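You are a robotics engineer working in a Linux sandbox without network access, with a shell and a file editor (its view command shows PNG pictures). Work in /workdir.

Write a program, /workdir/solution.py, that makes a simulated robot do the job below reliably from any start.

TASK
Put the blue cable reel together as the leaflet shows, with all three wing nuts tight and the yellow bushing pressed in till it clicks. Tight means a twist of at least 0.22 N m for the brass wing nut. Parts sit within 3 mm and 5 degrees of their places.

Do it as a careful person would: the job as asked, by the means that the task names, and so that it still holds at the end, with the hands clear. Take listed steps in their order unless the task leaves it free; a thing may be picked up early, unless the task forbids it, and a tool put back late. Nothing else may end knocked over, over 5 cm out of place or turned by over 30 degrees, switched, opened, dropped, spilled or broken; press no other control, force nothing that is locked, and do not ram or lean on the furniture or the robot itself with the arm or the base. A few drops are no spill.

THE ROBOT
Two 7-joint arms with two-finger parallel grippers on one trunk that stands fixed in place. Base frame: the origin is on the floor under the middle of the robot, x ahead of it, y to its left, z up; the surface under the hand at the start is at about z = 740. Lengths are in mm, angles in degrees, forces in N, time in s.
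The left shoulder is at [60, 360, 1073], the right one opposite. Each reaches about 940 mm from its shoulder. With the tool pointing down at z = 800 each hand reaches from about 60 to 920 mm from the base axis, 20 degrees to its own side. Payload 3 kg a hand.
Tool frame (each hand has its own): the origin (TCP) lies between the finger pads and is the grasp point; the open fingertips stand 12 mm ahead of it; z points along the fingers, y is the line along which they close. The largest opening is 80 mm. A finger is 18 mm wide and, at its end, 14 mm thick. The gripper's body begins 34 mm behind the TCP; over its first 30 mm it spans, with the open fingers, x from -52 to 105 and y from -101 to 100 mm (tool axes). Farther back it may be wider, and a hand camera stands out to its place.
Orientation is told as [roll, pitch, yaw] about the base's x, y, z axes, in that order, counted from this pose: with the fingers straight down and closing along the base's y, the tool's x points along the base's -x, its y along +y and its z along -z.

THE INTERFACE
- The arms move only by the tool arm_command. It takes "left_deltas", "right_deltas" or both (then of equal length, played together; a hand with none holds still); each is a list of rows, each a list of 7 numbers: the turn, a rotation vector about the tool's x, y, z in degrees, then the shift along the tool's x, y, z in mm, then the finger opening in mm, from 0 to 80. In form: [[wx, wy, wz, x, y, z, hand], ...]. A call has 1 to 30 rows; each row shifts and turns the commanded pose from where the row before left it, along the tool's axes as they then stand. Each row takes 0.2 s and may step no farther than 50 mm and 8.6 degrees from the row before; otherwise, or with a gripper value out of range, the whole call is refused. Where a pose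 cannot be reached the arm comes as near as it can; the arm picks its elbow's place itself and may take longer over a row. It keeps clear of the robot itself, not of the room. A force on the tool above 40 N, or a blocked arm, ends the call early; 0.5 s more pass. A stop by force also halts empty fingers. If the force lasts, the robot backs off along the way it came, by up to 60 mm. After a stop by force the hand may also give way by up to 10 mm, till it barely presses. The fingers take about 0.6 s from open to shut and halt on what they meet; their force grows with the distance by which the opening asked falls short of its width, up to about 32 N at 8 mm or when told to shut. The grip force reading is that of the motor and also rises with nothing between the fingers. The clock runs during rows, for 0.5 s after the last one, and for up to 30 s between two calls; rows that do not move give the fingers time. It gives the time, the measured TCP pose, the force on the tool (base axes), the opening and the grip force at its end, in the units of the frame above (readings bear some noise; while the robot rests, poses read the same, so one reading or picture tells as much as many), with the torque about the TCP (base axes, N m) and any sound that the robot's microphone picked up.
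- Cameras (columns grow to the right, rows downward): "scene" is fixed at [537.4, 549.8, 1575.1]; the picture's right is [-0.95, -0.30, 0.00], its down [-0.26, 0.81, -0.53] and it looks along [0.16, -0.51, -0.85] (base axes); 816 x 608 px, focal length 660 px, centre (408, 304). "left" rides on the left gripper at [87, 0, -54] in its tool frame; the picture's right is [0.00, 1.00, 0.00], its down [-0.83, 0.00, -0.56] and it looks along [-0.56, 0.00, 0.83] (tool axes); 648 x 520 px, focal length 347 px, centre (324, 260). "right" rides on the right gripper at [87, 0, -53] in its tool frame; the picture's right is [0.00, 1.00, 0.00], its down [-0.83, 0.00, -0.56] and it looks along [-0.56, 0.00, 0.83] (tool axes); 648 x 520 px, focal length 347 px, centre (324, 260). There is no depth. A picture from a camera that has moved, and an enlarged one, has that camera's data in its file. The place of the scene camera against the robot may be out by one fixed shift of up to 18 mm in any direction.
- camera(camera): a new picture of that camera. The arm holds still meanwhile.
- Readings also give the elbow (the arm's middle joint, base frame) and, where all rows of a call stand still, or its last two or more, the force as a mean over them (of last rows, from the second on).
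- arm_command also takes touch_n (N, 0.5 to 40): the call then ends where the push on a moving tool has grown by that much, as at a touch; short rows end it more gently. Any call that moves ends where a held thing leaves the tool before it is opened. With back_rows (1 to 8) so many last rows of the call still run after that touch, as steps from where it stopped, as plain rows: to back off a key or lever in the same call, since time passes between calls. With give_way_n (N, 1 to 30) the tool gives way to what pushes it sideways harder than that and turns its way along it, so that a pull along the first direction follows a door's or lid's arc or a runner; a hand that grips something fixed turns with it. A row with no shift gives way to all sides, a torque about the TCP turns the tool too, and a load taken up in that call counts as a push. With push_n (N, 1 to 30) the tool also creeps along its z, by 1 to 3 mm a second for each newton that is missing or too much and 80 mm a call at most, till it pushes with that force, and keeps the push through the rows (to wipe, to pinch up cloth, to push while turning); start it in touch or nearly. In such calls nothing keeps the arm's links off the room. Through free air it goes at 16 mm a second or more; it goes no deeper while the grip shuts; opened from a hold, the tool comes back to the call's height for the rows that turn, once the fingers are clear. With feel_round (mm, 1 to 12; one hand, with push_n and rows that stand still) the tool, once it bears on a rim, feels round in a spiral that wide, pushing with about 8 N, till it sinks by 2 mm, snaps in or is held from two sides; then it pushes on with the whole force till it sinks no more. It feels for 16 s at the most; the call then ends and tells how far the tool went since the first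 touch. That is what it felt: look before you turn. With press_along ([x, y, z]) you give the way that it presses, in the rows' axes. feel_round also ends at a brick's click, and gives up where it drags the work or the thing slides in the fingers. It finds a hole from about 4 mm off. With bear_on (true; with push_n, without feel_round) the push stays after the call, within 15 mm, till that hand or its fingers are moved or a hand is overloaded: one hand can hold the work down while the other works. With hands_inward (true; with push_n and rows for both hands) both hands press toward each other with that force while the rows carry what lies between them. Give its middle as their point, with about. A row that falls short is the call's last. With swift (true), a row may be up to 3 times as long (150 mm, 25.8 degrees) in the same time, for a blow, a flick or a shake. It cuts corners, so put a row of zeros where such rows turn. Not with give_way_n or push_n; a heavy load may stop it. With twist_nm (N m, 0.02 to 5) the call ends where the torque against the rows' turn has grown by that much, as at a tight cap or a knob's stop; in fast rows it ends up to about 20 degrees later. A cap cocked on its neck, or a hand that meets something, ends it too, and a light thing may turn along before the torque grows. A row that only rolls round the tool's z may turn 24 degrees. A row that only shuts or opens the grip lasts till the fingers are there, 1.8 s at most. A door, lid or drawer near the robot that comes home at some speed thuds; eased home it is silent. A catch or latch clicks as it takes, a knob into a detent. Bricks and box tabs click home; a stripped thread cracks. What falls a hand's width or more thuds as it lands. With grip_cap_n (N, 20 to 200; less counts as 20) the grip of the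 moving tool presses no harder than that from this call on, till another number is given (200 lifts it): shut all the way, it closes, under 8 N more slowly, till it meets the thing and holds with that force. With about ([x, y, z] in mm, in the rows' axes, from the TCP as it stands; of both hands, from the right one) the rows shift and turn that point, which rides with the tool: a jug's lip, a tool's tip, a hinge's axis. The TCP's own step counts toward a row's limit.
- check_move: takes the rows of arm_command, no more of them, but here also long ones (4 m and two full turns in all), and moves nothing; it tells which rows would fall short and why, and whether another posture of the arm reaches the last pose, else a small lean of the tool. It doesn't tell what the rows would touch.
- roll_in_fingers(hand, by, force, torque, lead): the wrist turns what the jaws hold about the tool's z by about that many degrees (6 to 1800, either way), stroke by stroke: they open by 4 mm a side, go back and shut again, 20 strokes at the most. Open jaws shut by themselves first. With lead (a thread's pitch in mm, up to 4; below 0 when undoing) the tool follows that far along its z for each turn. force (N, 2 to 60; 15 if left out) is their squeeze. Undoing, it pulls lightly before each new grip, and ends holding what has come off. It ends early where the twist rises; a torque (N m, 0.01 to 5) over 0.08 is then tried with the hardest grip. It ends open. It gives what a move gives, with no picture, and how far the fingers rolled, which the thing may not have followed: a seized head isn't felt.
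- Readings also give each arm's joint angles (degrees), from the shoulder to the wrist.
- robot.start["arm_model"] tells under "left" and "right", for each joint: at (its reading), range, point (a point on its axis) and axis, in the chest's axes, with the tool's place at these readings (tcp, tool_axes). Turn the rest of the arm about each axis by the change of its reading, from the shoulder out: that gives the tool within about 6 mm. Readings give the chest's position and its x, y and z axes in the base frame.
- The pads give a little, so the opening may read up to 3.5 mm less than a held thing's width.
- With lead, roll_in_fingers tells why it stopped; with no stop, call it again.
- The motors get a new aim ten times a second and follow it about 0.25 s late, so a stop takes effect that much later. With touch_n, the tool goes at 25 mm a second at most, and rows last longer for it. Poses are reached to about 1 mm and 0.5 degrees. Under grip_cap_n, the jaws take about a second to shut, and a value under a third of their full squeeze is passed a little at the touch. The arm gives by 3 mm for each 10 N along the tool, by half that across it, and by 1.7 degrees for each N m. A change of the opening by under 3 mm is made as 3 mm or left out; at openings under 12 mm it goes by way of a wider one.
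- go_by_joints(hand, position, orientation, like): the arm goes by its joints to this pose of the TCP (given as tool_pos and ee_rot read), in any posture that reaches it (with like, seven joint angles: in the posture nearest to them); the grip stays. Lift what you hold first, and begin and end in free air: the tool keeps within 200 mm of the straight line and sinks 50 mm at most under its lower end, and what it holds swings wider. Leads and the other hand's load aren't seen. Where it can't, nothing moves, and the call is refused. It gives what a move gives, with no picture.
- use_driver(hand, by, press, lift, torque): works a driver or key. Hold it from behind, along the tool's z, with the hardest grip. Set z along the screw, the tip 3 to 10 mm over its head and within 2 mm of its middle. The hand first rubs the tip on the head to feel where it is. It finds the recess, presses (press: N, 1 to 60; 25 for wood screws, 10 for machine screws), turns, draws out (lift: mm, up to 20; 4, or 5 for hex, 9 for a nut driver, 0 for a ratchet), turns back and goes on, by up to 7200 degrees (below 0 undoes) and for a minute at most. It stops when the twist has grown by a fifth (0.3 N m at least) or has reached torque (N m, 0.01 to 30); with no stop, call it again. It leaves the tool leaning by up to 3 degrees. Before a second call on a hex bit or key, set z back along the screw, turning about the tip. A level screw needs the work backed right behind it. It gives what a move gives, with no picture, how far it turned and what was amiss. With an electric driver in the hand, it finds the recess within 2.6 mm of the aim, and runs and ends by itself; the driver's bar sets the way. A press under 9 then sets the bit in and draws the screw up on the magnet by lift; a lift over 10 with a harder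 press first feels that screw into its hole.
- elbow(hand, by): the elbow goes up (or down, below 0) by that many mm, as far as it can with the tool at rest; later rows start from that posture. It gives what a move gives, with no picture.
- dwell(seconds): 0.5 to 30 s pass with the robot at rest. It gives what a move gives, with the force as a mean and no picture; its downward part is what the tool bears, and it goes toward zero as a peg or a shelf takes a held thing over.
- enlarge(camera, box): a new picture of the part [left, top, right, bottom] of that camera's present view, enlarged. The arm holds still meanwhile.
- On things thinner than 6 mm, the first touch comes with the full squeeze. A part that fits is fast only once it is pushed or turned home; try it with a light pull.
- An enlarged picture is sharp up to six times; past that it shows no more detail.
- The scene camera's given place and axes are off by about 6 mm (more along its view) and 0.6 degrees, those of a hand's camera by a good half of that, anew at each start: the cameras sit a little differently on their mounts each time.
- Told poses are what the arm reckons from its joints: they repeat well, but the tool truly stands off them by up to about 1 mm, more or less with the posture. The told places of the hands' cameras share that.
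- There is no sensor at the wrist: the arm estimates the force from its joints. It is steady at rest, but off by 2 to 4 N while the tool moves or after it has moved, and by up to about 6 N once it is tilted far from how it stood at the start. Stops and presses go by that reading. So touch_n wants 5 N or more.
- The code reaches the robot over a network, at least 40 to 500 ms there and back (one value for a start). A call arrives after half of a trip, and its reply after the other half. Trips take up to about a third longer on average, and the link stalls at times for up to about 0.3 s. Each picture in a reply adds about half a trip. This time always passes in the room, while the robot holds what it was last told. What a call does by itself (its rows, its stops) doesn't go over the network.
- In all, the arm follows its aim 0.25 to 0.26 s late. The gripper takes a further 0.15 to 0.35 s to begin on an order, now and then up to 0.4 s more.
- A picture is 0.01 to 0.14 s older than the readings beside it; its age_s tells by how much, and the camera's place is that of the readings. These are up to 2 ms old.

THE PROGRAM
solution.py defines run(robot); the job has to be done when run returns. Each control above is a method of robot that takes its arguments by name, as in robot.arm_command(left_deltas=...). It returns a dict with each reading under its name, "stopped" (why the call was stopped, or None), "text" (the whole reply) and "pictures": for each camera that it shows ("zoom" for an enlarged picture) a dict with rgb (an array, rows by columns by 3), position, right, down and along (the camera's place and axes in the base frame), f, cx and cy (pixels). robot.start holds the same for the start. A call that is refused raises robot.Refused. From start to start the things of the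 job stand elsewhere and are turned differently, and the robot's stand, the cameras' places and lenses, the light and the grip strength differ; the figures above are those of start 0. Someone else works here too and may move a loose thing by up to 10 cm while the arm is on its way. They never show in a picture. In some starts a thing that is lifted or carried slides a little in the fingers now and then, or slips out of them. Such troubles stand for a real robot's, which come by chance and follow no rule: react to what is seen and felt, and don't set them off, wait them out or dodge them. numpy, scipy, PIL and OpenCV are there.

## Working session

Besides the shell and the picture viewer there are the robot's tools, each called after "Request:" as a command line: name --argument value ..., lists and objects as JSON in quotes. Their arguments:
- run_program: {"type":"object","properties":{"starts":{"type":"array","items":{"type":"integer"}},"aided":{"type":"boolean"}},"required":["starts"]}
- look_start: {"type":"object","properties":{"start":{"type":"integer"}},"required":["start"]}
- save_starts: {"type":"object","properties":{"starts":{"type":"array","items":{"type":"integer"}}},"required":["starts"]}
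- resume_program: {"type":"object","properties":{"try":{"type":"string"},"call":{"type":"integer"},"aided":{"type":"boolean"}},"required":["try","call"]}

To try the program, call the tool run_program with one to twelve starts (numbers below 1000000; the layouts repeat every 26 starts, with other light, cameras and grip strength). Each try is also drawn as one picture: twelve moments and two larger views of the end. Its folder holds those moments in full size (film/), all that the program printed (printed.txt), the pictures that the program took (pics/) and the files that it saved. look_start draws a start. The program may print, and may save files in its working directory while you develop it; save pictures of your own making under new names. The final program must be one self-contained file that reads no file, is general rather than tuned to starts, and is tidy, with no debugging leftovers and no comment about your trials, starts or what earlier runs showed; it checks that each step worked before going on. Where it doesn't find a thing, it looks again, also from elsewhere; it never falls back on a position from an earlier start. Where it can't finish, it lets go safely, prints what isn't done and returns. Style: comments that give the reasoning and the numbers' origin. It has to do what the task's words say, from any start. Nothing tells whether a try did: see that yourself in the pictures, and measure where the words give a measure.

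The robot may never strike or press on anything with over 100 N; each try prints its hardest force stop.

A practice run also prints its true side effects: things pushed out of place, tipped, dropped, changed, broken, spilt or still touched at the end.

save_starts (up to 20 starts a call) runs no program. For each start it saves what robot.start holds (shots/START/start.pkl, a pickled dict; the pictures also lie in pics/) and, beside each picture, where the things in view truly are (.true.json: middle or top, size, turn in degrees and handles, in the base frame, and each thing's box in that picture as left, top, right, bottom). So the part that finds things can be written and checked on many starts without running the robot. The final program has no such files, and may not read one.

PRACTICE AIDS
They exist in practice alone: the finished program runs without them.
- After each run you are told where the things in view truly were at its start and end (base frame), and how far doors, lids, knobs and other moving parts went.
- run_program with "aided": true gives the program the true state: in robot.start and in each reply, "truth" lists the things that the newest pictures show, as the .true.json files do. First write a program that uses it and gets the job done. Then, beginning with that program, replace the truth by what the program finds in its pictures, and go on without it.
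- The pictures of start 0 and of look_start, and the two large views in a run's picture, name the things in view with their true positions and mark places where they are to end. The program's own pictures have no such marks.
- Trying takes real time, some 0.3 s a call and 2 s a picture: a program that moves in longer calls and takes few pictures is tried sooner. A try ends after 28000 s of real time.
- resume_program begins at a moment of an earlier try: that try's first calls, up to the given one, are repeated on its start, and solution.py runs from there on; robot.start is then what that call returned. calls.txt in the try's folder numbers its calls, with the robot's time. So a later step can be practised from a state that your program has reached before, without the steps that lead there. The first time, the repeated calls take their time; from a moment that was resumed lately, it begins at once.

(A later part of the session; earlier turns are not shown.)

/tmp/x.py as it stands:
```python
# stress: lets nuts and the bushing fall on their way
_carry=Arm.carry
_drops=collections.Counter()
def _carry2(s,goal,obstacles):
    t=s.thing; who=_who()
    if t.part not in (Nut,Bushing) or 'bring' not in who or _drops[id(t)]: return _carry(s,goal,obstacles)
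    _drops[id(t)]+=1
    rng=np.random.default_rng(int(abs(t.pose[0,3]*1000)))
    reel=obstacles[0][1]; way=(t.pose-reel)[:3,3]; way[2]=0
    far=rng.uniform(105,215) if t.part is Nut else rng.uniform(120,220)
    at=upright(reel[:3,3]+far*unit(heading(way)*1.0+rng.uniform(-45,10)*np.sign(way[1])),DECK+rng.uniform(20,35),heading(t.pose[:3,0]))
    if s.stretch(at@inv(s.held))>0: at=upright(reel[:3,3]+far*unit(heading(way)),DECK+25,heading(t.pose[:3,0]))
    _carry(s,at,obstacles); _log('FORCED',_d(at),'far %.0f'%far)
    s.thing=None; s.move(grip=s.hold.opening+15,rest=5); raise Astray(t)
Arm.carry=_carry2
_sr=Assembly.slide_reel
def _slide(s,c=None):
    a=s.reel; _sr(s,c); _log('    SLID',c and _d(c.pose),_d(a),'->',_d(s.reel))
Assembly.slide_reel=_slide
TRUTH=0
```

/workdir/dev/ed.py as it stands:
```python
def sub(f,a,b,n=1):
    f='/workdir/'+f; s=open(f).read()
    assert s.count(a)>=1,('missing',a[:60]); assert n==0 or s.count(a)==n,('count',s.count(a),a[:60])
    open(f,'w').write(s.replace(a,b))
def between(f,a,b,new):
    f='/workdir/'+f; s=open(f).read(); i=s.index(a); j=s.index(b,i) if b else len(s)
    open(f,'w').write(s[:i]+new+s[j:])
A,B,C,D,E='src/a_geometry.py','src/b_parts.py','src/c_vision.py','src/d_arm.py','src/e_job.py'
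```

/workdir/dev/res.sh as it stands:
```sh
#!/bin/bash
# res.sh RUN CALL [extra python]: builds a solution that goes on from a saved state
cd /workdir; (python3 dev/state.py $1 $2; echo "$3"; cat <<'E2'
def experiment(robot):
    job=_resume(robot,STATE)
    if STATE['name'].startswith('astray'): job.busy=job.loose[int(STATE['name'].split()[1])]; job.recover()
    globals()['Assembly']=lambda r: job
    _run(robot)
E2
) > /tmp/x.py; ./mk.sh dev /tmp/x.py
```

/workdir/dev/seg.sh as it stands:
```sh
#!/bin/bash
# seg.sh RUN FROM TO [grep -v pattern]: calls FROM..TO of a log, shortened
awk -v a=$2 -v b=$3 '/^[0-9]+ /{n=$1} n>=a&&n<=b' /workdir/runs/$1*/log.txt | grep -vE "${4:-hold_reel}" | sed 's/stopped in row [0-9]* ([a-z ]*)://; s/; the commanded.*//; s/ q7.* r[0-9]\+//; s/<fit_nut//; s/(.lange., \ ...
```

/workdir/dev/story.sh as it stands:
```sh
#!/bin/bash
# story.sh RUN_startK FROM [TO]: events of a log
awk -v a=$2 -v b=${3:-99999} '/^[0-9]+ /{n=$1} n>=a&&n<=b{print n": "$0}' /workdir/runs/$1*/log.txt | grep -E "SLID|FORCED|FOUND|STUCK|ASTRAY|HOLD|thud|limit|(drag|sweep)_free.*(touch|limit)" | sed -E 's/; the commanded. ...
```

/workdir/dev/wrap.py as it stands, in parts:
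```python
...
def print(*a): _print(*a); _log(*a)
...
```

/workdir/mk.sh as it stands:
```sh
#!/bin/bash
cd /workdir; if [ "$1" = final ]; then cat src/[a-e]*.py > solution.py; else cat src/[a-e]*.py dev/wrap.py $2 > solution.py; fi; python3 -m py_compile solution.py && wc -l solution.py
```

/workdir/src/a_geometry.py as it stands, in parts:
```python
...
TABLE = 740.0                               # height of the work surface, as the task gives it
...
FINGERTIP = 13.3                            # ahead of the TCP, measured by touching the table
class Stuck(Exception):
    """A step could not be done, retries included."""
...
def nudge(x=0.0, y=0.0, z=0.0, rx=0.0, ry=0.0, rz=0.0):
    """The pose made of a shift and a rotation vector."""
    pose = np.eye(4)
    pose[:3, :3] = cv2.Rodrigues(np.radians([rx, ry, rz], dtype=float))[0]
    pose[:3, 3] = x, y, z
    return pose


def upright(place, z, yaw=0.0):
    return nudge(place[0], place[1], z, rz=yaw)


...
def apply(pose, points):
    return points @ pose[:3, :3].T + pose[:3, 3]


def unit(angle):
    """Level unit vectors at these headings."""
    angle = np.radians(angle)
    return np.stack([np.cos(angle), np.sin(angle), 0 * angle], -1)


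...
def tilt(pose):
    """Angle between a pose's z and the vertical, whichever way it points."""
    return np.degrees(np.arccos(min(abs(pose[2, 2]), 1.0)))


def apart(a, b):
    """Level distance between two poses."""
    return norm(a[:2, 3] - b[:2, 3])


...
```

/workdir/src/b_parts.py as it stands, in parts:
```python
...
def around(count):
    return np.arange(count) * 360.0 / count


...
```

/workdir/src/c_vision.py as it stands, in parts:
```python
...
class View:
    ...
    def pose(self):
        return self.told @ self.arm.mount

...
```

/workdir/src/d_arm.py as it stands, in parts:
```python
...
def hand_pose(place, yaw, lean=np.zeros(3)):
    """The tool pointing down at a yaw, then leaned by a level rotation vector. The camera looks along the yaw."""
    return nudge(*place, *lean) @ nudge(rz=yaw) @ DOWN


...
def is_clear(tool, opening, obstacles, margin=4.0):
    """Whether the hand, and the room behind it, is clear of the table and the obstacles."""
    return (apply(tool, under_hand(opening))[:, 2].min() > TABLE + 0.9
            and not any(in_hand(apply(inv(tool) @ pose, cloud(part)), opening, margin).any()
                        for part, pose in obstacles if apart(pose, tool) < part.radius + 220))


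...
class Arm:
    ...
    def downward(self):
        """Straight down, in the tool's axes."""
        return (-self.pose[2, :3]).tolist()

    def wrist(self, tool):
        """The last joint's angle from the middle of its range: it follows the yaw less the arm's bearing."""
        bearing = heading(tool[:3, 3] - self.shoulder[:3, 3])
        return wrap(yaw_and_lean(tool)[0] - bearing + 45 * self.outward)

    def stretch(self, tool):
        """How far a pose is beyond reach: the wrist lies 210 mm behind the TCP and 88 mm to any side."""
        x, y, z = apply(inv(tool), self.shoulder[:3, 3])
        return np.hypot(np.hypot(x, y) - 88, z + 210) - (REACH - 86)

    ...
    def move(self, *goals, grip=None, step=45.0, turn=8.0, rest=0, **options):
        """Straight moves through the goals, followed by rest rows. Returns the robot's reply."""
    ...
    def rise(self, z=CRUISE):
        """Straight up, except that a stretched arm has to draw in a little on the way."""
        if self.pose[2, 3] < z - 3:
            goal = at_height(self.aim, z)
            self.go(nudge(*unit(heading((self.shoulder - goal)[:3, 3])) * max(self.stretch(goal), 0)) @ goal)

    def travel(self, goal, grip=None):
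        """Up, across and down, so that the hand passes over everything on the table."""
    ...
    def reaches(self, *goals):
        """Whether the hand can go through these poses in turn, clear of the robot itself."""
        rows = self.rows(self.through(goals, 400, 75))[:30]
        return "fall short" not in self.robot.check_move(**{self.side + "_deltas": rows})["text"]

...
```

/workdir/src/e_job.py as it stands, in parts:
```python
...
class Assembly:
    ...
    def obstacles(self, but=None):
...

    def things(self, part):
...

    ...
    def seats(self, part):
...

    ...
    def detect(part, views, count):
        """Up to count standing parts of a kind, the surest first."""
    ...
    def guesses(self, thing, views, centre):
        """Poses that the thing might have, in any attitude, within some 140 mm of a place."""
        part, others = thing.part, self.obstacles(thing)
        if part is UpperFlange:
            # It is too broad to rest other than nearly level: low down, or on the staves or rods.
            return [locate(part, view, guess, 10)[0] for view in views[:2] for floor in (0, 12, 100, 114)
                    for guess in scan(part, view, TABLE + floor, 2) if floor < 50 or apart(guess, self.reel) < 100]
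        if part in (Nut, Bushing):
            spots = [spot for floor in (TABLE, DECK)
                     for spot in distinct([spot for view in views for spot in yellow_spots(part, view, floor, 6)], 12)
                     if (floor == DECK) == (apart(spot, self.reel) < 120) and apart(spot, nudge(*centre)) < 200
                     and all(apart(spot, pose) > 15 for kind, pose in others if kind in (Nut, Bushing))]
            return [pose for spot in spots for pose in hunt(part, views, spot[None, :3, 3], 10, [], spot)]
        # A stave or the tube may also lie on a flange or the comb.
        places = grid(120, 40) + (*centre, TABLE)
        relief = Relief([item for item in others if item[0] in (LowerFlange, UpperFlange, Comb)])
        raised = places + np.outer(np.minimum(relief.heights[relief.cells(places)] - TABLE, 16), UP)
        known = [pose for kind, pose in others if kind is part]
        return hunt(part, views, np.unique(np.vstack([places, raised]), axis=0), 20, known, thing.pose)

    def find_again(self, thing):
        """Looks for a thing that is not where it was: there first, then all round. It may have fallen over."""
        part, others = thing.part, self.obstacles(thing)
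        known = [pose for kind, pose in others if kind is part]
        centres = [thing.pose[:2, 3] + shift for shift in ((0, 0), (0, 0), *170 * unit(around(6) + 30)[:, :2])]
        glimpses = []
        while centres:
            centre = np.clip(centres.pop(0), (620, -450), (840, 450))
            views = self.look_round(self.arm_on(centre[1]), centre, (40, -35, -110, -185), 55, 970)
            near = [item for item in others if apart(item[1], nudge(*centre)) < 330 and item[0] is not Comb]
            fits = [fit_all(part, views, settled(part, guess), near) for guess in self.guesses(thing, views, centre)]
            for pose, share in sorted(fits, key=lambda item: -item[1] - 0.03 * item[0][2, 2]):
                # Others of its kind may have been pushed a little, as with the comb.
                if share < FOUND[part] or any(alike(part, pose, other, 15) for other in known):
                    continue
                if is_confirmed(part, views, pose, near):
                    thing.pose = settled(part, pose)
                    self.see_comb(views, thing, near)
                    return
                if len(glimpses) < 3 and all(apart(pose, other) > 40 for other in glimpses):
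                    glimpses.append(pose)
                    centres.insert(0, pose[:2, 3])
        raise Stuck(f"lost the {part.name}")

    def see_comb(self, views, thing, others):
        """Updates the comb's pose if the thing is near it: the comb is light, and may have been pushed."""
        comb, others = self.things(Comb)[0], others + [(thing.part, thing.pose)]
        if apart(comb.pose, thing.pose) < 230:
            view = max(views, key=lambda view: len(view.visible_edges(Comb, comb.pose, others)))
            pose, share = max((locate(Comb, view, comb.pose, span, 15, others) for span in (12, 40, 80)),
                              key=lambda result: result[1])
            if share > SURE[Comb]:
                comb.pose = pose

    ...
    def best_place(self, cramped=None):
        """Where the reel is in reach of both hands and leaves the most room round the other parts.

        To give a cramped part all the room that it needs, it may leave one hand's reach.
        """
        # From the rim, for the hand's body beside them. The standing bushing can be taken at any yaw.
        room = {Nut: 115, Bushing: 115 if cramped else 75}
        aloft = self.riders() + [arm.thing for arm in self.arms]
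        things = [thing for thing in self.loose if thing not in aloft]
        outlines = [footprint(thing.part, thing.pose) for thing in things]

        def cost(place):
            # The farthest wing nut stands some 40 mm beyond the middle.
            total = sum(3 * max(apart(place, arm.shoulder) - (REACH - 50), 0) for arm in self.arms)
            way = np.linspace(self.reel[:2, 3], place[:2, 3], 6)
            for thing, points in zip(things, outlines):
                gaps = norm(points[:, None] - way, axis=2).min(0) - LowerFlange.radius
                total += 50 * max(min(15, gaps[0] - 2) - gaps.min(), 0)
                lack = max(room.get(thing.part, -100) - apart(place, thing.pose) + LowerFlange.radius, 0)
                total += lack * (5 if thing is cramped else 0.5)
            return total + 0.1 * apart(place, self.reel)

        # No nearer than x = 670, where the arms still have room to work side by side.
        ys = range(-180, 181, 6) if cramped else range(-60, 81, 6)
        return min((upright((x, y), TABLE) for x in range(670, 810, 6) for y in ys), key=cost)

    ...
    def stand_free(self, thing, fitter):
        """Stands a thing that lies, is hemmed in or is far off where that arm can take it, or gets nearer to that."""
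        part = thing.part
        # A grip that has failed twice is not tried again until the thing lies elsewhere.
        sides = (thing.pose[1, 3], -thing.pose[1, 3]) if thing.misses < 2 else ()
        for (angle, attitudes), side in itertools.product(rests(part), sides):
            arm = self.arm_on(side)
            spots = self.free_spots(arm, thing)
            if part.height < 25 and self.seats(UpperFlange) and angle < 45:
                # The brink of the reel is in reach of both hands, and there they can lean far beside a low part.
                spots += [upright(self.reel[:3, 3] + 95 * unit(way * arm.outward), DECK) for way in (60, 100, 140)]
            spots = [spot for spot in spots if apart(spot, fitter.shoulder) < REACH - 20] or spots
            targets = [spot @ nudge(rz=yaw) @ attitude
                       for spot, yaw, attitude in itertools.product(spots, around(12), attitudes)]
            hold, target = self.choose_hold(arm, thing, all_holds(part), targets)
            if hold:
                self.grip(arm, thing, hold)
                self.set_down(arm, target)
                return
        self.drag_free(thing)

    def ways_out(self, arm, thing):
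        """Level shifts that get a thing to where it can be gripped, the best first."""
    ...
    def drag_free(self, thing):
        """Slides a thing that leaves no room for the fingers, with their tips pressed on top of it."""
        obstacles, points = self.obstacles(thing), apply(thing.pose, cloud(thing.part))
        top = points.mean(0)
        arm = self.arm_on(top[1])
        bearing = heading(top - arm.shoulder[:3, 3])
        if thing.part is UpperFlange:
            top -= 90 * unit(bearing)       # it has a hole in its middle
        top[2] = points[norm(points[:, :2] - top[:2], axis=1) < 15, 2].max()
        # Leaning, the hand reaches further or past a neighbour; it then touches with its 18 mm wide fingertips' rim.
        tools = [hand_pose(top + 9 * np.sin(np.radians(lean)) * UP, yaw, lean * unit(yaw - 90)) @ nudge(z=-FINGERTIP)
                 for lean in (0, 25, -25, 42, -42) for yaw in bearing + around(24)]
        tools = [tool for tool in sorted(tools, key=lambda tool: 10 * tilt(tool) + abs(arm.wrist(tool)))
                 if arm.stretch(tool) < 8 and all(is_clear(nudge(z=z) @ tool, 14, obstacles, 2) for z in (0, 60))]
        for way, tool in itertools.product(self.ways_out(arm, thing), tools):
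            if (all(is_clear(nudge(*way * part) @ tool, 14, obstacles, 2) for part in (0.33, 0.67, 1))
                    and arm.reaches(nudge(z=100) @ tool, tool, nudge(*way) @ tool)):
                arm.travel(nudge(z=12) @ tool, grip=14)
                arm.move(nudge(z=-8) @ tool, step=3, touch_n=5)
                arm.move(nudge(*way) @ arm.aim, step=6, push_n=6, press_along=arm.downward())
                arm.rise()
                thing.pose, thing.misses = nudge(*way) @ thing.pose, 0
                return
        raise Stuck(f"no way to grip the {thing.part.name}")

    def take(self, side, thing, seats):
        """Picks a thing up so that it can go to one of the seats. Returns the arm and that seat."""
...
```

```bash
cd /workdir; cp -r src old/src_061; python3 - <<'E'
exec(open('dev/ed.py').read())
sub(E,'''        part, others = thing.part, self.obstacles(thing)
        known = [pose for kind, pose in others if kind is part]
        centres =''','''        part = thing.part
        known = [pose for kind, pose in self.obstacles(thing) if kind is part]
        centres =''')
sub(E,'''            near = [item for item in others if apart(item[1], nudge(*centre)) < 330 and item[0] is not Comb]
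''','''            self.see_bushing(views, thing)
            near = [item for item in self.obstacles(thing)
                    if apart(item[1], nudge(*centre)) < 330 and item[0] is not Comb]
''')
sub(E,'''    def see_comb(self, views, thing, others):''','''    def see_bushing(self, views, thing):
        """Updates the bushing's pose, as the thing may have fallen on it and taken its place."""
        for bushing in self.things(Bushing):
            if bushing is not thing and bushing.pose[2, 3] == TABLE:
                bushing.pose = next((pose for pose in self.detect(Bushing, views, 1)
                                     if 5 < apart(pose, bushing.pose) < 110), bushing.pose)

    def see_comb(self, views, thing, others):''')
sub(E,'total += lack * (5 if thing is cramped else 0.5)','total += lack * (10 if thing is cramped else 0.5)')
sub(E,'''        return min((upright((x, y), TABLE) for x in range(670, 810, 6) for y in ys), key=cost)''',
'''        places = [upright((x, y), TABLE) for x in range(670, 810, 6) for y in ys]
        # Having been slid aside, it stays there for as long as a part stands in its way back.
        return min(places + [self.reel] * (abs(self.reel[1, 3]) > 60 and bool(self.seats(UpperFlange))), key=cost)''')
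between(E,'''        # Leaning, the hand reaches further or past a neighbour; it then''','''        raise Stuck(f"no way to grip the {thing.part.name}")

    def take''','''        # Leaning, the hand reaches further or past a neighbour; it then touches with its 18 mm wide fingertips' rim.
        tools = [hand_pose(top, yaw, lean * unit(yaw - 90)) @ nudge(x=9 * np.sign(lean), z=-FINGERTIP)
                 for lean in (0, 25, -25, 42, -42) for yaw in bearing + around(24)]
        # Slightly open fingers stay on a round back, but a nut's wings would slip between them.
        opening = 0 if thing.part is Nut else 14
        tools = [tool for tool in sorted(tools, key=lambda tool: 10 * tilt(tool) + abs(arm.wrist(tool)))
                 if arm.stretch(tool) < 8 and all(is_clear(nudge(z=z) @ tool, opening, obstacles, 2) for z in (0, 60))]
        for way, tool in itertools.product(self.ways_out(arm, thing), tools):
            if (all(is_clear(nudge(*way * part) @ tool, opening, obstacles, 2) for part in (0.33, 0.67, 1))
                    and arm.reaches(nudge(z=100) @ tool, tool, nudge(*way) @ tool)):
                arm.travel(nudge(z=12) @ tool, grip=opening)
                arm.move(nudge(z=-12) @ tool, step=3, touch_n=5)
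                arm.move(*[arm.aim] * 3, nudge(*way) @ arm.aim, step=6, push_n=6, press_along=arm.downward())
                arm.rise()
                thing.pose, thing.misses = nudge(*way) @ thing.pose, 0
                return
''')
E
cat > /tmp/t.py <<'E'
exec(open('/workdir/dev/off.py').read())
for lean in (25,-25):
    T=hand_pose(np.array([0,0,0.]),30,lean*unit(30-90))@nudge(x=9*np.sign(lean),z=-FINGERTIP)
    print(apply(T,np.array([[9,0,FINGERTIP],[-9,0,FINGERTIP]])))
E
python3 /tmp/t.py; cat dev/state.py; sed -n 1,40p runs/061_start168/calls.txt | head -3
```

```text
[[-14.13  -8.16  -7.61]
 [  0.     0.     0.  ]]
[[ 0.    0.    0.  ]
 [14.13  8.16 -7.61]]
import pickle,sys,glob,numpy as np
S=pickle.load(open(glob.glob('/workdir/runs/%s*/log.pkl'%sys.argv[1])[0],'rb'))['states']
def L(o):
    if isinstance(o,np.ndarray): return np.round(o,6).tolist()
    if isinstance(o,dict): return {k:L(v) for k,v in o.items()}
    if isinstance(o,(list,tuple)): return [L(v) for v in o]
    return o
print('STATE=',repr(L(S[int(sys.argv[2])])))
1 1.9 s arm_command
2 3.2 s arm_command
3 3.4 s camera
```

```bash
cd /workdir; sed -i 's/nudge(x=9 \* np.sign(lean), z=-FINGERTIP)/nudge(x=-9 * np.sign(lean), z=-FINGERTIP)/' src/e_job.py; sed -i 's/nudge(x=9\*np/nudge(x=-9*np/' /tmp/t.py; python3 /tmp/t.py; awk 'length>120' src/*.py; dev/res.sh 061_start168 507
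```

```text
[[ 0.    0.    0.  ]
 [14.13  8.16  7.61]]
[[-14.13  -8.16   7.61]
 [  0.     0.     0.  ]]
2256 solution.py
```

Request:
resume_program --try "061_start168" --call 507 --aided true

```text
start 168: the program ran to its end; ended at 1134 s after 5 calls; force stops 0; side effects: none; picture: runs/062_start168/film.png
truly, at the start (base frame, mm): lower reel flange middle [730.0, 21.0, 801.0], turned -103.0 degrees; barrel stave middle [686.0, 389.0, 795.0], turned -91.0 degrees; barrel stave middle [749.0, 388.0, 795.0], turned -91.0 degrees; barrel stave middle [812.0, 387.0, 795.0], turned -91.0 degrees; barrel stave middle [684.0, 285.0, 795.0], turned -91.0 degrees; barrel stave middle [747.0, 284.0, 795.0], turned -91.0 degrees; barrel stave middle [810.0, 283.0, 795.0], turned -91.0 degrees; axle tube middle [596.0, 228.0, 785.0], turned -102.0 degrees; upper reel flange middle [762.0, -345.0, 755.0], turned -91.0 degrees; axle bushing middle [707.0, -168.0, 751.0], turned -87.0 degrees; brass wing nut middle [668.0, 198.0, 749.0], turned -98.0 degrees; brass wing nut middle [568.0, 309.0, 749.0], turned -99.0 degrees; brass wing nut middle [573.0, -266.0, 749.0], turned -74.0 degrees; stave comb middle [749.0, 336.0, 752.0], turned -91.0 degrees
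truly, at the end (base frame, mm): lower reel flange middle [711.0, -18.0, 801.0], turned -91.0 degrees; barrel stave middle [677.0, -75.0, 795.0], turned 150.0 degrees; barrel stave middle [645.0, -17.0, 795.0], turned 89.0 degrees; barrel stave middle [744.0, -76.0, 795.0], turned -150.0 degrees; axle tube middle [712.0, -18.0, 802.0], turned -102.0 degrees; upper reel flange middle [712.0, -17.0, 851.0], turned -91.0 degrees; axle bushing middle [707.0, -168.0, 751.0], turned -87.0 degrees; brass wing nut middle [758.0, 8.0, 860.0], turned -142.0 degrees; brass wing nut middle [646.0, 118.0, 749.0], turned -27.0 degrees; brass wing nut middle [710.0, -72.0, 860.0], turned -131.0 degrees; stave comb middle [749.0, 336.0, 752.0], turned -91.0 degrees
180)])
                ~~~~~~~~~^^^^^^^^^^^^^^^^^^^^^^^^^^^^^^^^^^^^^^^^^
  File "solution.py", line 1839, in take
    self.slide_reel(thing)
    ~~~~~~~~~~~~~~~^^^^^^^
  File "solution.py", line 1617, in slide_reel
    arm = self.arm_on((self.reel + self.best_place(cramped))[1, 3] if closed else self.stave_side)
                                   ~~~~~~~~~~~~~~~^^^^^^^^^
  File "solution.py", line 1571, in best_place
    return min(places + [self.reel] * (abs(self.reel[1, 3]) > 60 and bool(self.seats(UpperFlange))), key=cost)
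                        ~~~~~~~~~~~~^~~~~~~~~~~~~~~~~~~~~~~~~~~~~~~~~~~~~~~~~~~~~~~~~~~~~~~~~~~~~~~
TypeError: can't multiply sequence by non-int of type 'numpy.bool'

Stopped: can't multiply sequence by non-int of type 'numpy.bool'. Not fitted: wing nut, bushing.
```

```bash
cd /workdir; python3 - <<'E'
exec(open('dev/ed.py').read())
between(E,'''        # Having been slid aside, it stays''','''    def rod_turn''','''        if self.seats(UpperFlange) and abs(self.reel[1, 3]) > 60:
            # Having been slid aside, it stays there for as long as a part stands in its way back.
            places.append(self.reel)
        return min(places, key=cost)

''')
E
dev/res.sh 061_start168 507
```

```text
2258 solution.py
```

Request:
resume_program --try "061_start168" --call 507 --aided true

```text
start 168: the program ran to its end; ended at 1523 s after 197 calls; force stops 0; side effects: none; picture: runs/063_start168/film.png
truly, at the start (base frame, mm): lower reel flange middle [730.0, 21.0, 801.0], turned -103.0 degrees; barrel stave middle [686.0, 389.0, 795.0], turned -91.0 degrees; barrel stave middle [749.0, 388.0, 795.0], turned -91.0 degrees; barrel stave middle [812.0, 387.0, 795.0], turned -91.0 degrees; barrel stave middle [684.0, 285.0, 795.0], turned -91.0 degrees; barrel stave middle [747.0, 284.0, 795.0], turned -91.0 degrees; barrel stave middle [810.0, 283.0, 795.0], turned -91.0 degrees; axle tube middle [596.0, 228.0, 785.0], turned -102.0 degrees; upper reel flange middle [762.0, -345.0, 755.0], turned -91.0 degrees; axle bushing middle [707.0, -168.0, 751.0], turned -87.0 degrees; brass wing nut middle [668.0, 198.0, 749.0], turned -98.0 degrees; brass wing nut middle [568.0, 309.0, 749.0], turned -99.0 degrees; brass wing nut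 middle [573.0, -266.0, 749.0], turned -74.0 degrees; stave comb middle [749.0, 336.0, 752.0], turned -91.0 degrees
truly, at the end (base frame, mm): lower reel flange middle [676.0, 58.0, 801.0], turned -91.0 degrees; barrel stave middle [642.0, 1.0, 795.0], turned 150.0 degrees; barrel stave middle [709.0, 0.0, 795.0], turned -150.0 degrees; axle tube middle [676.0, 58.0, 802.0], turned -102.0 degrees; upper reel flange middle [677.0, 59.0, 851.0], turned -91.0 degrees; axle bushing middle [677.0, 59.0, 866.0], turned -54.0 degrees; brass wing nut middle [723.0, 85.0, 860.0], turned -141.0 degrees; brass wing nut middle [630.0, 86.0, 860.0], turned -146.0 degrees; brass wing nut middle [675.0, 4.0, 860.0], turned -131.0 degrees; stave comb middle [749.0, 336.0, 752.0], turned -91.0 degrees
The reel is together.
```

```bash
cd /workdir; dev/story.sh 063_start168 0; dev/res.sh 061_start166 229
```

```text
34: HOLD left nut cost 0 w14 lean 0 -> 0 [587 210 742] y-60 t0
56: FOUND nut [588 210 740 ] y-57 t0 z2 1 xup 0  truetilt 0
61: HOLD left nut cost 0 w14 lean 0 -> 0 [760 -8 851 ] y10 t0
145: HOLD right bushing cost 0 w39 lean 0 -> 0 [ 636 -210 742] y0 t0
167: FOUND bushing [ 636 -208 740 ] y116 t0 z2 1 xup 0  truetilt 0
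167: HOLD right bushing cost 0 w39 lean 0 -> 0 [676 58 855 ] y149 t0
2258 solution.py
```

Request:
resume_program --try "061_start166" --call 229 --aided true

```text
start 166: the program ran to its end; ended at 1076 s after 301 calls; force stops 0; side effects: none; picture: runs/064_start166/film.png
truly, at the start (base frame, mm): lower reel flange middle [709.0, -21.0, 801.0], turned -89.0 degrees; barrel stave middle [722.0, 313.0, 795.0], turned -92.0 degrees; barrel stave middle [785.0, 311.0, 795.0], turned -92.0 degrees; barrel stave middle [848.0, 309.0, 795.0], turned -92.0 degrees; barrel stave middle [719.0, 209.0, 795.0], turned -92.0 degrees; barrel stave middle [782.0, 207.0, 795.0], turned -92.0 degrees; barrel stave middle [845.0, 205.0, 795.0], turned -92.0 degrees; axle tube middle [619.0, 165.0, 785.0], turned -96.0 degrees; upper reel flange middle [789.0, -318.0, 755.0], turned -93.0 degrees; axle bushing middle [603.0, -197.0, 751.0], turned -90.0 degrees; brass wing nut middle [593.0, 293.0, 749.0], turned -86.0 degrees; brass wing nut middle [654.0, 297.0, 749.0], turned -62.0 degrees; brass wing nut middle [581.0, -272.0, 749.0], turned -91.0 degrees; stave comb middle [785.0, 259.0, 752.0], turned -92.0 degrees
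truly, at the end (base frame, mm): lower reel flange middle [713.0, 23.0, 801.0], turned -90.0 degrees; barrel stave middle [679.0, -36.0, 795.0], turned 150.0 degrees; barrel stave middle [646.0, 22.0, 795.0], turned 91.0 degrees; barrel stave middle [679.0, 81.0, 795.0], turned 31.0 degrees; barrel stave middle [746.0, 81.0, 795.0], turned -29.0 degrees; barrel stave middle [747.0, -35.0, 795.0], turned -149.0 degrees; upper reel flange middle [713.0, 23.0, 851.0], turned -90.0 degrees; axle bushing middle [713.0, 23.0, 866.0], turned -77.0 degrees; brass wing nut middle [666.0, 50.0, 860.0], turned -78.0 degrees; brass wing nut middle [760.0, 50.0, 860.0], turned -147.0 degrees; brass wing nut middle [712.0, -31.0, 860.0], turned 25.0 degrees; stave comb middle [785.0, 259.0, 752.0], turned -92.0 degrees
The reel is together.
```

```bash
cd /workdir; dev/story.sh 064_start166 0
```

```text
8: FOUND nut [ 607 -187 740 ] y-79 t0 z2 1 xup 0  truetilt 0
29: HOLD right nut cost 65 w32 lean 0 -> 0 [ 632 -300 742] y-60 t0
51: FOUND nut [ 633 -298 740 ] y122 t0 z2 1 xup 0  truetilt 0
51: HOLD right nut cost 0 w14 lean 0 -> 0 [713 -30 851 ] y13 t0
127: HOLD left nut cost 0 w14 lean 0 -> 0 [667 51 851 ] y11 t0
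196: HOLD left nut cost 0 w14 lean 0 -> 0 [760 50 851 ] y11 t0
260: HOLD right bushing cost 0 w39 lean 0 -> 0 [711 24 855 ] y30 t0
```

```bash
cd /workdir; N=0 dev/sum.sh 064; N=0 dev/sum.sh 063; W=220 dev/seg.sh 064_start166 136 196 "hold_reel|check |wind_back" | sed -E "s/\('(g nut|lange)', //g" | cut -c1-200
```

```text
#### /workdir/runs/064_start166/log.txt
r:nut:65:0 r:nut:0:0 l:nut:0:0 l:nut:0:0 r:ing:0:0 
11:recover 119:nut 194:nut 258:nut 295:bushing 
twists 109:0.49/w13.3/y23 114:0.53/w13.7/y-5 173:0.10/w16.4/y-134 183:0.14/w12.9/y155 189:0.58/w13.3/y-107 253:0.45/w13.3/y-177
min shares {'is_seated<check_reel stave': 9, 'see_reel<bring lower flange': 9, 'see_reel<bring upper flange': 0.12} lowers 4
#### /workdir/runs/063_start168/log.txt
l:nut:0:0 l:nut:0:0 r:ing:0:0 r:ing:0:0 
123:nut 192:bushing 
twists 118:0.62/w13.4/y-176
min shares {'is_seated<check_reel stave': 9, 'see_reel<bring lower flange': 9, 'see_reel<bring upper flange': 0.97} lowers 2
136 l grip<take [593.7 293.6 756. ] y-87.1 l0.3 m-0.05 w 13.7 g 44.0 
137 l grip<take [593.5 293.6 761. ] y-87.2 l0.3 m-0.18 w 13.7 g 44.2 
139 l carry<bring [668. 52.6 893.2] y11.2 l0.2 m-0.09 w 13.7 g 44.0 
140 l bring<start_nut [667.2 51.4 893.2] y11.2 l0.2 m-0.11 w 13.7 g 43.7 
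 fit locate_held<see_held wing nut [141] 0.66 [667.5 51.7 877.3] y11.1 t0.2 ERR [0.5 0.8 0.8] y-0.9 truetilt 0 inhand [-0.4 0.3 15.9] [0. 0. 0.1]
 fit locate_held<see_held wing nut [141] 0.67 [668.7 51.9 876.3] y11.0 t0.9 ERR [ 1.8 1. -0.2] y-1.0 truetilt 0 inhand [-1.6 0.3 16.9] [0.2 0.7 0.1]
 fit locate_held<see_held wing nut [141] 0.60 [666.4 51.4 877.7] y11.2 t8.8 ERR [0.8 0.8 1.1] y-0.8 truetilt 0 inhand [ 0.8 0.2 15.5] [ 0.1 -1.2 -0.1]
 fit locate_held<see_held wing nut [141] 0.65 [665. 51.2 878.6] y11.2 t9.0 ERR [-0.6 0.5 2. ] y-0.8 truetilt 0 inhand [ 2.2 0.3 14.6] [ 0.1 -1. -0. ]
 fit locate_held<see_held wing nut [141] 0.62 [668.5 51.8 875.6] y11.1 t9.5 ERR [ 3. 1.2 -1.1] y-0.9 truetilt 0 inhand [-1.3 0.2 17.6] [ 0. -0.5 0. ]
 fit locate_held<see_held wing nut [141] 0.61 [663.5 51. 879.7] y11.1 t9.6 ERR [-2. 0.3 3.1] y-0.9 truetilt 0 inhand [ 3.7 0.3 13.5] [ 0.1 -0.4 0.1]
 fit locate_held<see_held wing nut [141] 0.47 [670.9 52.3 873.5] y10.4 t10.1 ERR [ 5.5 1.6 -3.2] y-1.6 truetilt 0 inhand [-3.8 0.2 19.7] [-0. 0.1 0.8]
 fit locate<start_nut tie rod [141] 1.00 [666.1 51.4 740. ] y11.0 t0.0 
142 l lower<start_nut [666.3 51.2 893. ] y11.2 l0.2 m-0.14 w 13.7 g 44.3 
143 l lower<start_nut [665.6 50.6 881.2] y11.2 l0.2 m-0.06 w 13.7 g 44.0 
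144 l lower<start_nut [665.5 50.9 872.9] y11.2 l0.2 m-0.04 w 13.7 g 43.8 touch
145 l start_nut [666.2 50.9 872.2] y-169.0 l0.4 m0.00 w 13.7 g 44.5 
146 l run_down [666.2 50.9 871.2] y-169.0 l0.4 m-0.03 w 21.8 g 0.1 
147 l run_down [665.9 50.7 873.2] y-174.8 l0.1 m-0.12 w 17.6 g 0.1 
149 l run_down [666. 51.2 872.8] y154.6 l0.2 m-0.05 w 17.6 g 0.4 
151 l run_down [665.7 50.8 872.4] y154.8 l0.1 m-0.01 w 17.9 g 0.7 
153 l run_down [665.5 50.7 872.5] y154.7 l0.1 m-0.05 w 17.9 g 0.4 
155 l run_down [666. 50.9 872. ] y155.0 l0.2 m-0.04 w 17.9 g 0.2 
157 l run_down [666.2 50.9 871.3] y154.8 l0.1 m-0.07 w 17.9 g 0.6 
159 l run_down [665.9 50.7 870.8] y154.9 l0.3 m-0.09 w 17.9 g 0.4 
161 l run_down [666.1 50.7 870. ] y155.0 l0.2 m0.01 w 17.9 g 1.3 
163 l run_down [666.2 50.9 869.6] y154.7 l0.3 m-0.15 w 17.9 g 0.3 
165 l run_down [665.8 51.1 870. ] y154.8 l0.2 m-0.05 w 17.9 g 0.6 
167 l run_down [666.2 50.8 869.5] y-65.4 l0.2 m-0.07 w 17.9 g 0.9 
168 l run_down [665.6 50.3 870. ] y-135.1 l0.1 m-0.01 w 17.9 g 0.8 
169 l run_down [666. 50.9 870.3] y155.0 l0.3 m-0.20 w 17.9 g 0.4 
171 l run_down [665.7 50.8 870.3] y-65.3 l0.0 m0.03 w 17.9 g 1.0 
172 l run_down [665.7 50.4 870.4] y-134.6 l0.2 m0.04 w 16.4 g 4.6 
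173 l run_down [665.7 50.4 870.4] y-134.6 l0.2 m-0.06 w 23.4 g 0.0 
 TRUE [ ([666.0, 51.0, 860.0], 81.0, 0), ([654.0, 297.0, 749.0], -62.0, 0), ([712.0, -31.0, 860.0], 25.0, 0)]
180 l tighten [665.7 50.8 868.3] y-121.6 l0.1 m-0.04 w 23.4 g 0.1 
181 l tighten [665.6 50.8 867.8] y-121.7 l0.1 m0.02 w 12.9 g 44.3 
182 l tighten [665.7 51.1 867.6] y155.2 l0.2 m0.03 w 12.9 g 44.0 
183 l tighten [666. 51. 868.3] y155.1 l0.1 m-0.11 w 23.8 g 0.0 
 TRUE [ ([666.0, 51.0, 860.0], -2.0, 0), ([654.0, 297.0, 749.0], -62.0, 0), ([712.0, -30.0, 860.0], 25.0, 0)]
186 l tighten [665.8 50.8 868.5] y-18.9 l0.2 m0.04 w 23.8 g 0.0 
187 l tighten [665.9 50.7 867.8] y-19.0 l0.1 m-0.03 w 12.9 g 43.8 
188 l tighten [665.8 50.6 867.7] y-107.1 l0.1 m0.53 w 13.3 g 44.1 
189 l tighten [665.8 50.3 868.1] y-108.2 l0.2 m-0.05 w 24.2 g 0.0 
 TRUE [ ([666.0, 51.0, 860.0], -78.0, 0), ([654.0, 297.0, 749.0], -62.0, 0), ([712.0, -31.0, 860.0], 25.0, 0)]
191 l tighten [665.8 50.3 868.1] y-108.2 l0.2 m-0.04 w 24.2 g 0.0 
 TRUE [ ([666.0, 51.0, 860.0], -78.0, 0), ([654.0, 297.0, 749.0], -62.0, 0), ([712.0, -31.0, 860.0], 26.0, 0)]
193 l tighten [665.6 51.1 930.5] y-108.2 l0.2 m-0.07 w 24.2 g 0.1 
194 r fit_nut<g [ 739.4 -129.1 967.1] y99.7 l38.1 m0.03 w 0.0 g 30.6 
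== STATE 194 fit_nut
195 r park<arm_on [ 479.2 -399.4 999.9] y-0.1 l0.2 m0.12 w 0.0 g 29.9 
196 l look_at_reel [672.6 23.3 974.7] y0.0 l0.1 m-0.11 w 24.2 g 0.0 
 fit locate<see_reel upper flange [197] 0.92 [713.1 23.7 835.4] y29.7 t0.0 ERR [ 0.1 -0.3 -0.1] y-0.3 truetilt 0 
 HOLD left wing nut cost 0 w14 lean 0 -> 0 [760. 50.4 851. ] y11.0 t0.0
```

```bash
cd /workdir; W=220 dev/seg.sh 064_start166 256 296 "hold_reel|check |wind_back|press<" | cut -c1-200
```

```text
257 l tighten [760.1 49.6 929.6] y-178.0 l0.1 m-0.01 w 24.6 g 0.0 
258 r fit_nut<g [ 659.2 -123. 965.9] y69.8 l38.0 m0.00 w 0.0 g 30.0 
== STATE 258 fit_nut
259 l park<arm_on [ 480.3 399.7 1001. ] y0.3 l0.2 m-0.04 w 24.6 g 0.0 
260 r look_at_reel<fit_bushing [673.1 24.3 973.5] y-0.2 l0.3 m0.07 w 0.0 g 30.4 
 fit locate<see_reel upper flange [261] 0.95 [711.4 24.1 835.6] y30.1 t0.0 ERR [-2.6 0.1 0.1] y0.1 truetilt 0 
 HOLD right bushing cost 0 w39 lean 0 -> 0 [711.4 24.2 855. ] y30.1 t0.0
264 r grip<take [ 579.6 -216.6 930.3] y60.0 l0.3 m0.04 w 64.0 g 0.0 
265 r grip<take [ 579.3 -215.7 793.3] y60.0 l0.3 m0.22 w 64.0 g 0.0 
 fit locate<grip bushing [266] 0.86 [ 579.2 -219.1 739.9] y-0.0 t0.0 ERR [-1.8 -2.1 -0.1] y0.0 truetilt 0 
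267 r grip<take [ 579.8 -219.1 780.6] y60.1 l0.3 m0.16 w 64.0 g 0.0 
268 r grip<take [ 579.2 -219. 765.8] y60.0 l0.2 m0.18 w 64.0 g 0.0 
269 r grip<take [ 579.1 -218.9 765.9] y60.0 l0.2 m0.17 w 39.8 g 44.0 
270 r grip<take [ 578.8 -219.1 772.3] y60.0 l0.2 m-0.12 w 39.8 g 43.4 
271 r carry<bring [711.8 24.1 907.6] y90.1 l0.1 m0.02 w 39.8 g 44.1 
272 r bring<insert [711.9 23.9 904.1] y90.1 l0.1 m0.34 w 39.8 g 43.7 
 fit locate_held<see_held bushing [273] 0.86 [711.9 23.5 878.5] y30.1 t0.4 ERR [-0.1 -2.4 0.5] y0.0 truetilt 0 inhand [ 0.4 0. 25.6] [-0. 0.3 0. ]
 fit locate_held<see_held bushing [273] 0.84 [711.9 23.1 878.7] y30.1 t0.9 ERR [-0.1 -2.8 0.7] y0.0 truetilt 0 inhand [ 0.8 0. 25.4] [-0. 0.5 0. ]
 fit locate_held<see_held bushing [273] 0.90 [711.8 22.7 879.1] y30.1 t0.5 ERR [-0.2 -3.2 1.1] y0.0 truetilt 0 inhand [ 1.2 0.1 25. ] [-0. 0.4 0. ]
 fit locate_held<see_held bushing [273] 0.96 [711.9 26.4 877.2] y30.1 t1.2 ERR [-0.1 0.2 -0.8] y0.0 truetilt 0 inhand [-2.5 0. 26.9] [ 0. -1.3 -0. ]
 fit see_reel<bring upper flange [273] 0.12 [711.3 24. 835.9] y30.1 t0.0 ERR [-2.7 0. 0.4] y0.1 truetilt 0 
274 r look_at_reel<bring [712.3 23.8 974.7] y90.1 l0.2 m0.02 w 39.8 g 44.2 
275 r look_at_reel<bring [670.9 24.4 975.2] y0.1 l0.2 m0.02 w 39.8 g 43.3 
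 fit locate<see_reel upper flange [276] 0.89 [711.4 23.5 835.6] y29.6 t0.0 ERR [-2.6 -0.5 0.1] y-0.4 truetilt 0 
277 r carry<bring [711.5 21.4 975. ] y89.1 l1.1 m0.13 w 39.8 g 43.6 
278 r bring<insert [711.6 21.9 904.4] y89.6 l1.1 m0.03 w 39.8 g 44.5 
 fit locate_held<see_held bushing [279] 0.94 [711.5 23.9 877.4] y29.6 t0.4 ERR [-0.4 -0.1 -1.6] y0.0 truetilt 1 inhand [-2.4 -0.1 27. ] [0. 0.2 0. ]
 fit locate_held<see_held bushing [279] 1.00 [711.5 21.1 878.8] y29.6 t1.5 ERR [-0.5 -2.6 -0.2] y0.0 truetilt 1 inhand [ 0.3 -0.1 25.6] [ 0. 1.4 -0. ]
 fit locate_held<see_held bushing [279] 0.97 [711.5 20.6 879.2] y29.6 t1.6 ERR [-0.5 -3.1 0.1] y0.0 truetilt 1 inhand [ 0.9 -0. 25.3] [ 0. 1.7 -0. ]
 fit locate_held<see_held bushing [279] 0.94 [711.5 24. 877.3] y29.6 t0.3 ERR [-0.4 -0. -1.7] y0.0 truetilt 1 inhand [-2.6 -0.1 27. ] [ 0.1 0.2 -0. ]
 fit see_reel<bring upper flange [279] 0.58 [712.8 22.6 835.4] y29.6 t0.0 ERR [-1.2 -1.4 -0.1] y-0.4 truetilt 0 
280 r lower<insert [712.7 20.8 905. ] y89.6 l0.9 m0.07 w 39.8 g 44.2 
281 r lower<insert [712.8 20.9 896.4] y89.6 l0.9 m0.17 w 39.8 g 43.6 
282 r lower<insert [712.9 20.5 881.8] y89.6 l0.8 m0.23 w 39.8 g 43.8 touch
283 r fit_bushing<g [712.9 20.5 881.7] y89.6 l0.9 m0.23 w 51.9 g 0.1 
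284 r press_home<fit_bushing [712.4 22.6 900.3] y89.5 l0.3 m0.00 w 51.9 g 0.0 
285 r press_home<fit_bushing [712.4 22.6 900.3] y89.5 l0.3 m0.00 w 21.8 g 0.1 
286 r press_home<fit_bushing [713.2 22.9 890.3] y89.5 l0.3 m0.16 w 21.8 g 0.1 touch
295 r fit_bushing<g [712.2 21.7 928.9] y89.5 l0.4 m0.09 w 21.8 g 0.2 
== STATE 295 fit_bushing
296 r look_at_reel<assemble [673. 22.5 975.1] y0.1 l0.4 m-0.07 w 21.8 g 0.0 
 fit locate<see_reel upper flange [297] 0.85 [710.8 23.6 835.5] y30.0 t0.0 ERR [-2.2 0.6 0. ] y-0.0 truetilt 0 
 fit is_seated<assemble bushing [297] 0.77 [711.1 23.2 855.9] y30.1 t0.7 ERR [-2. 0.3 0.9] y0.0 truetilt 0 
The reel is together.
```

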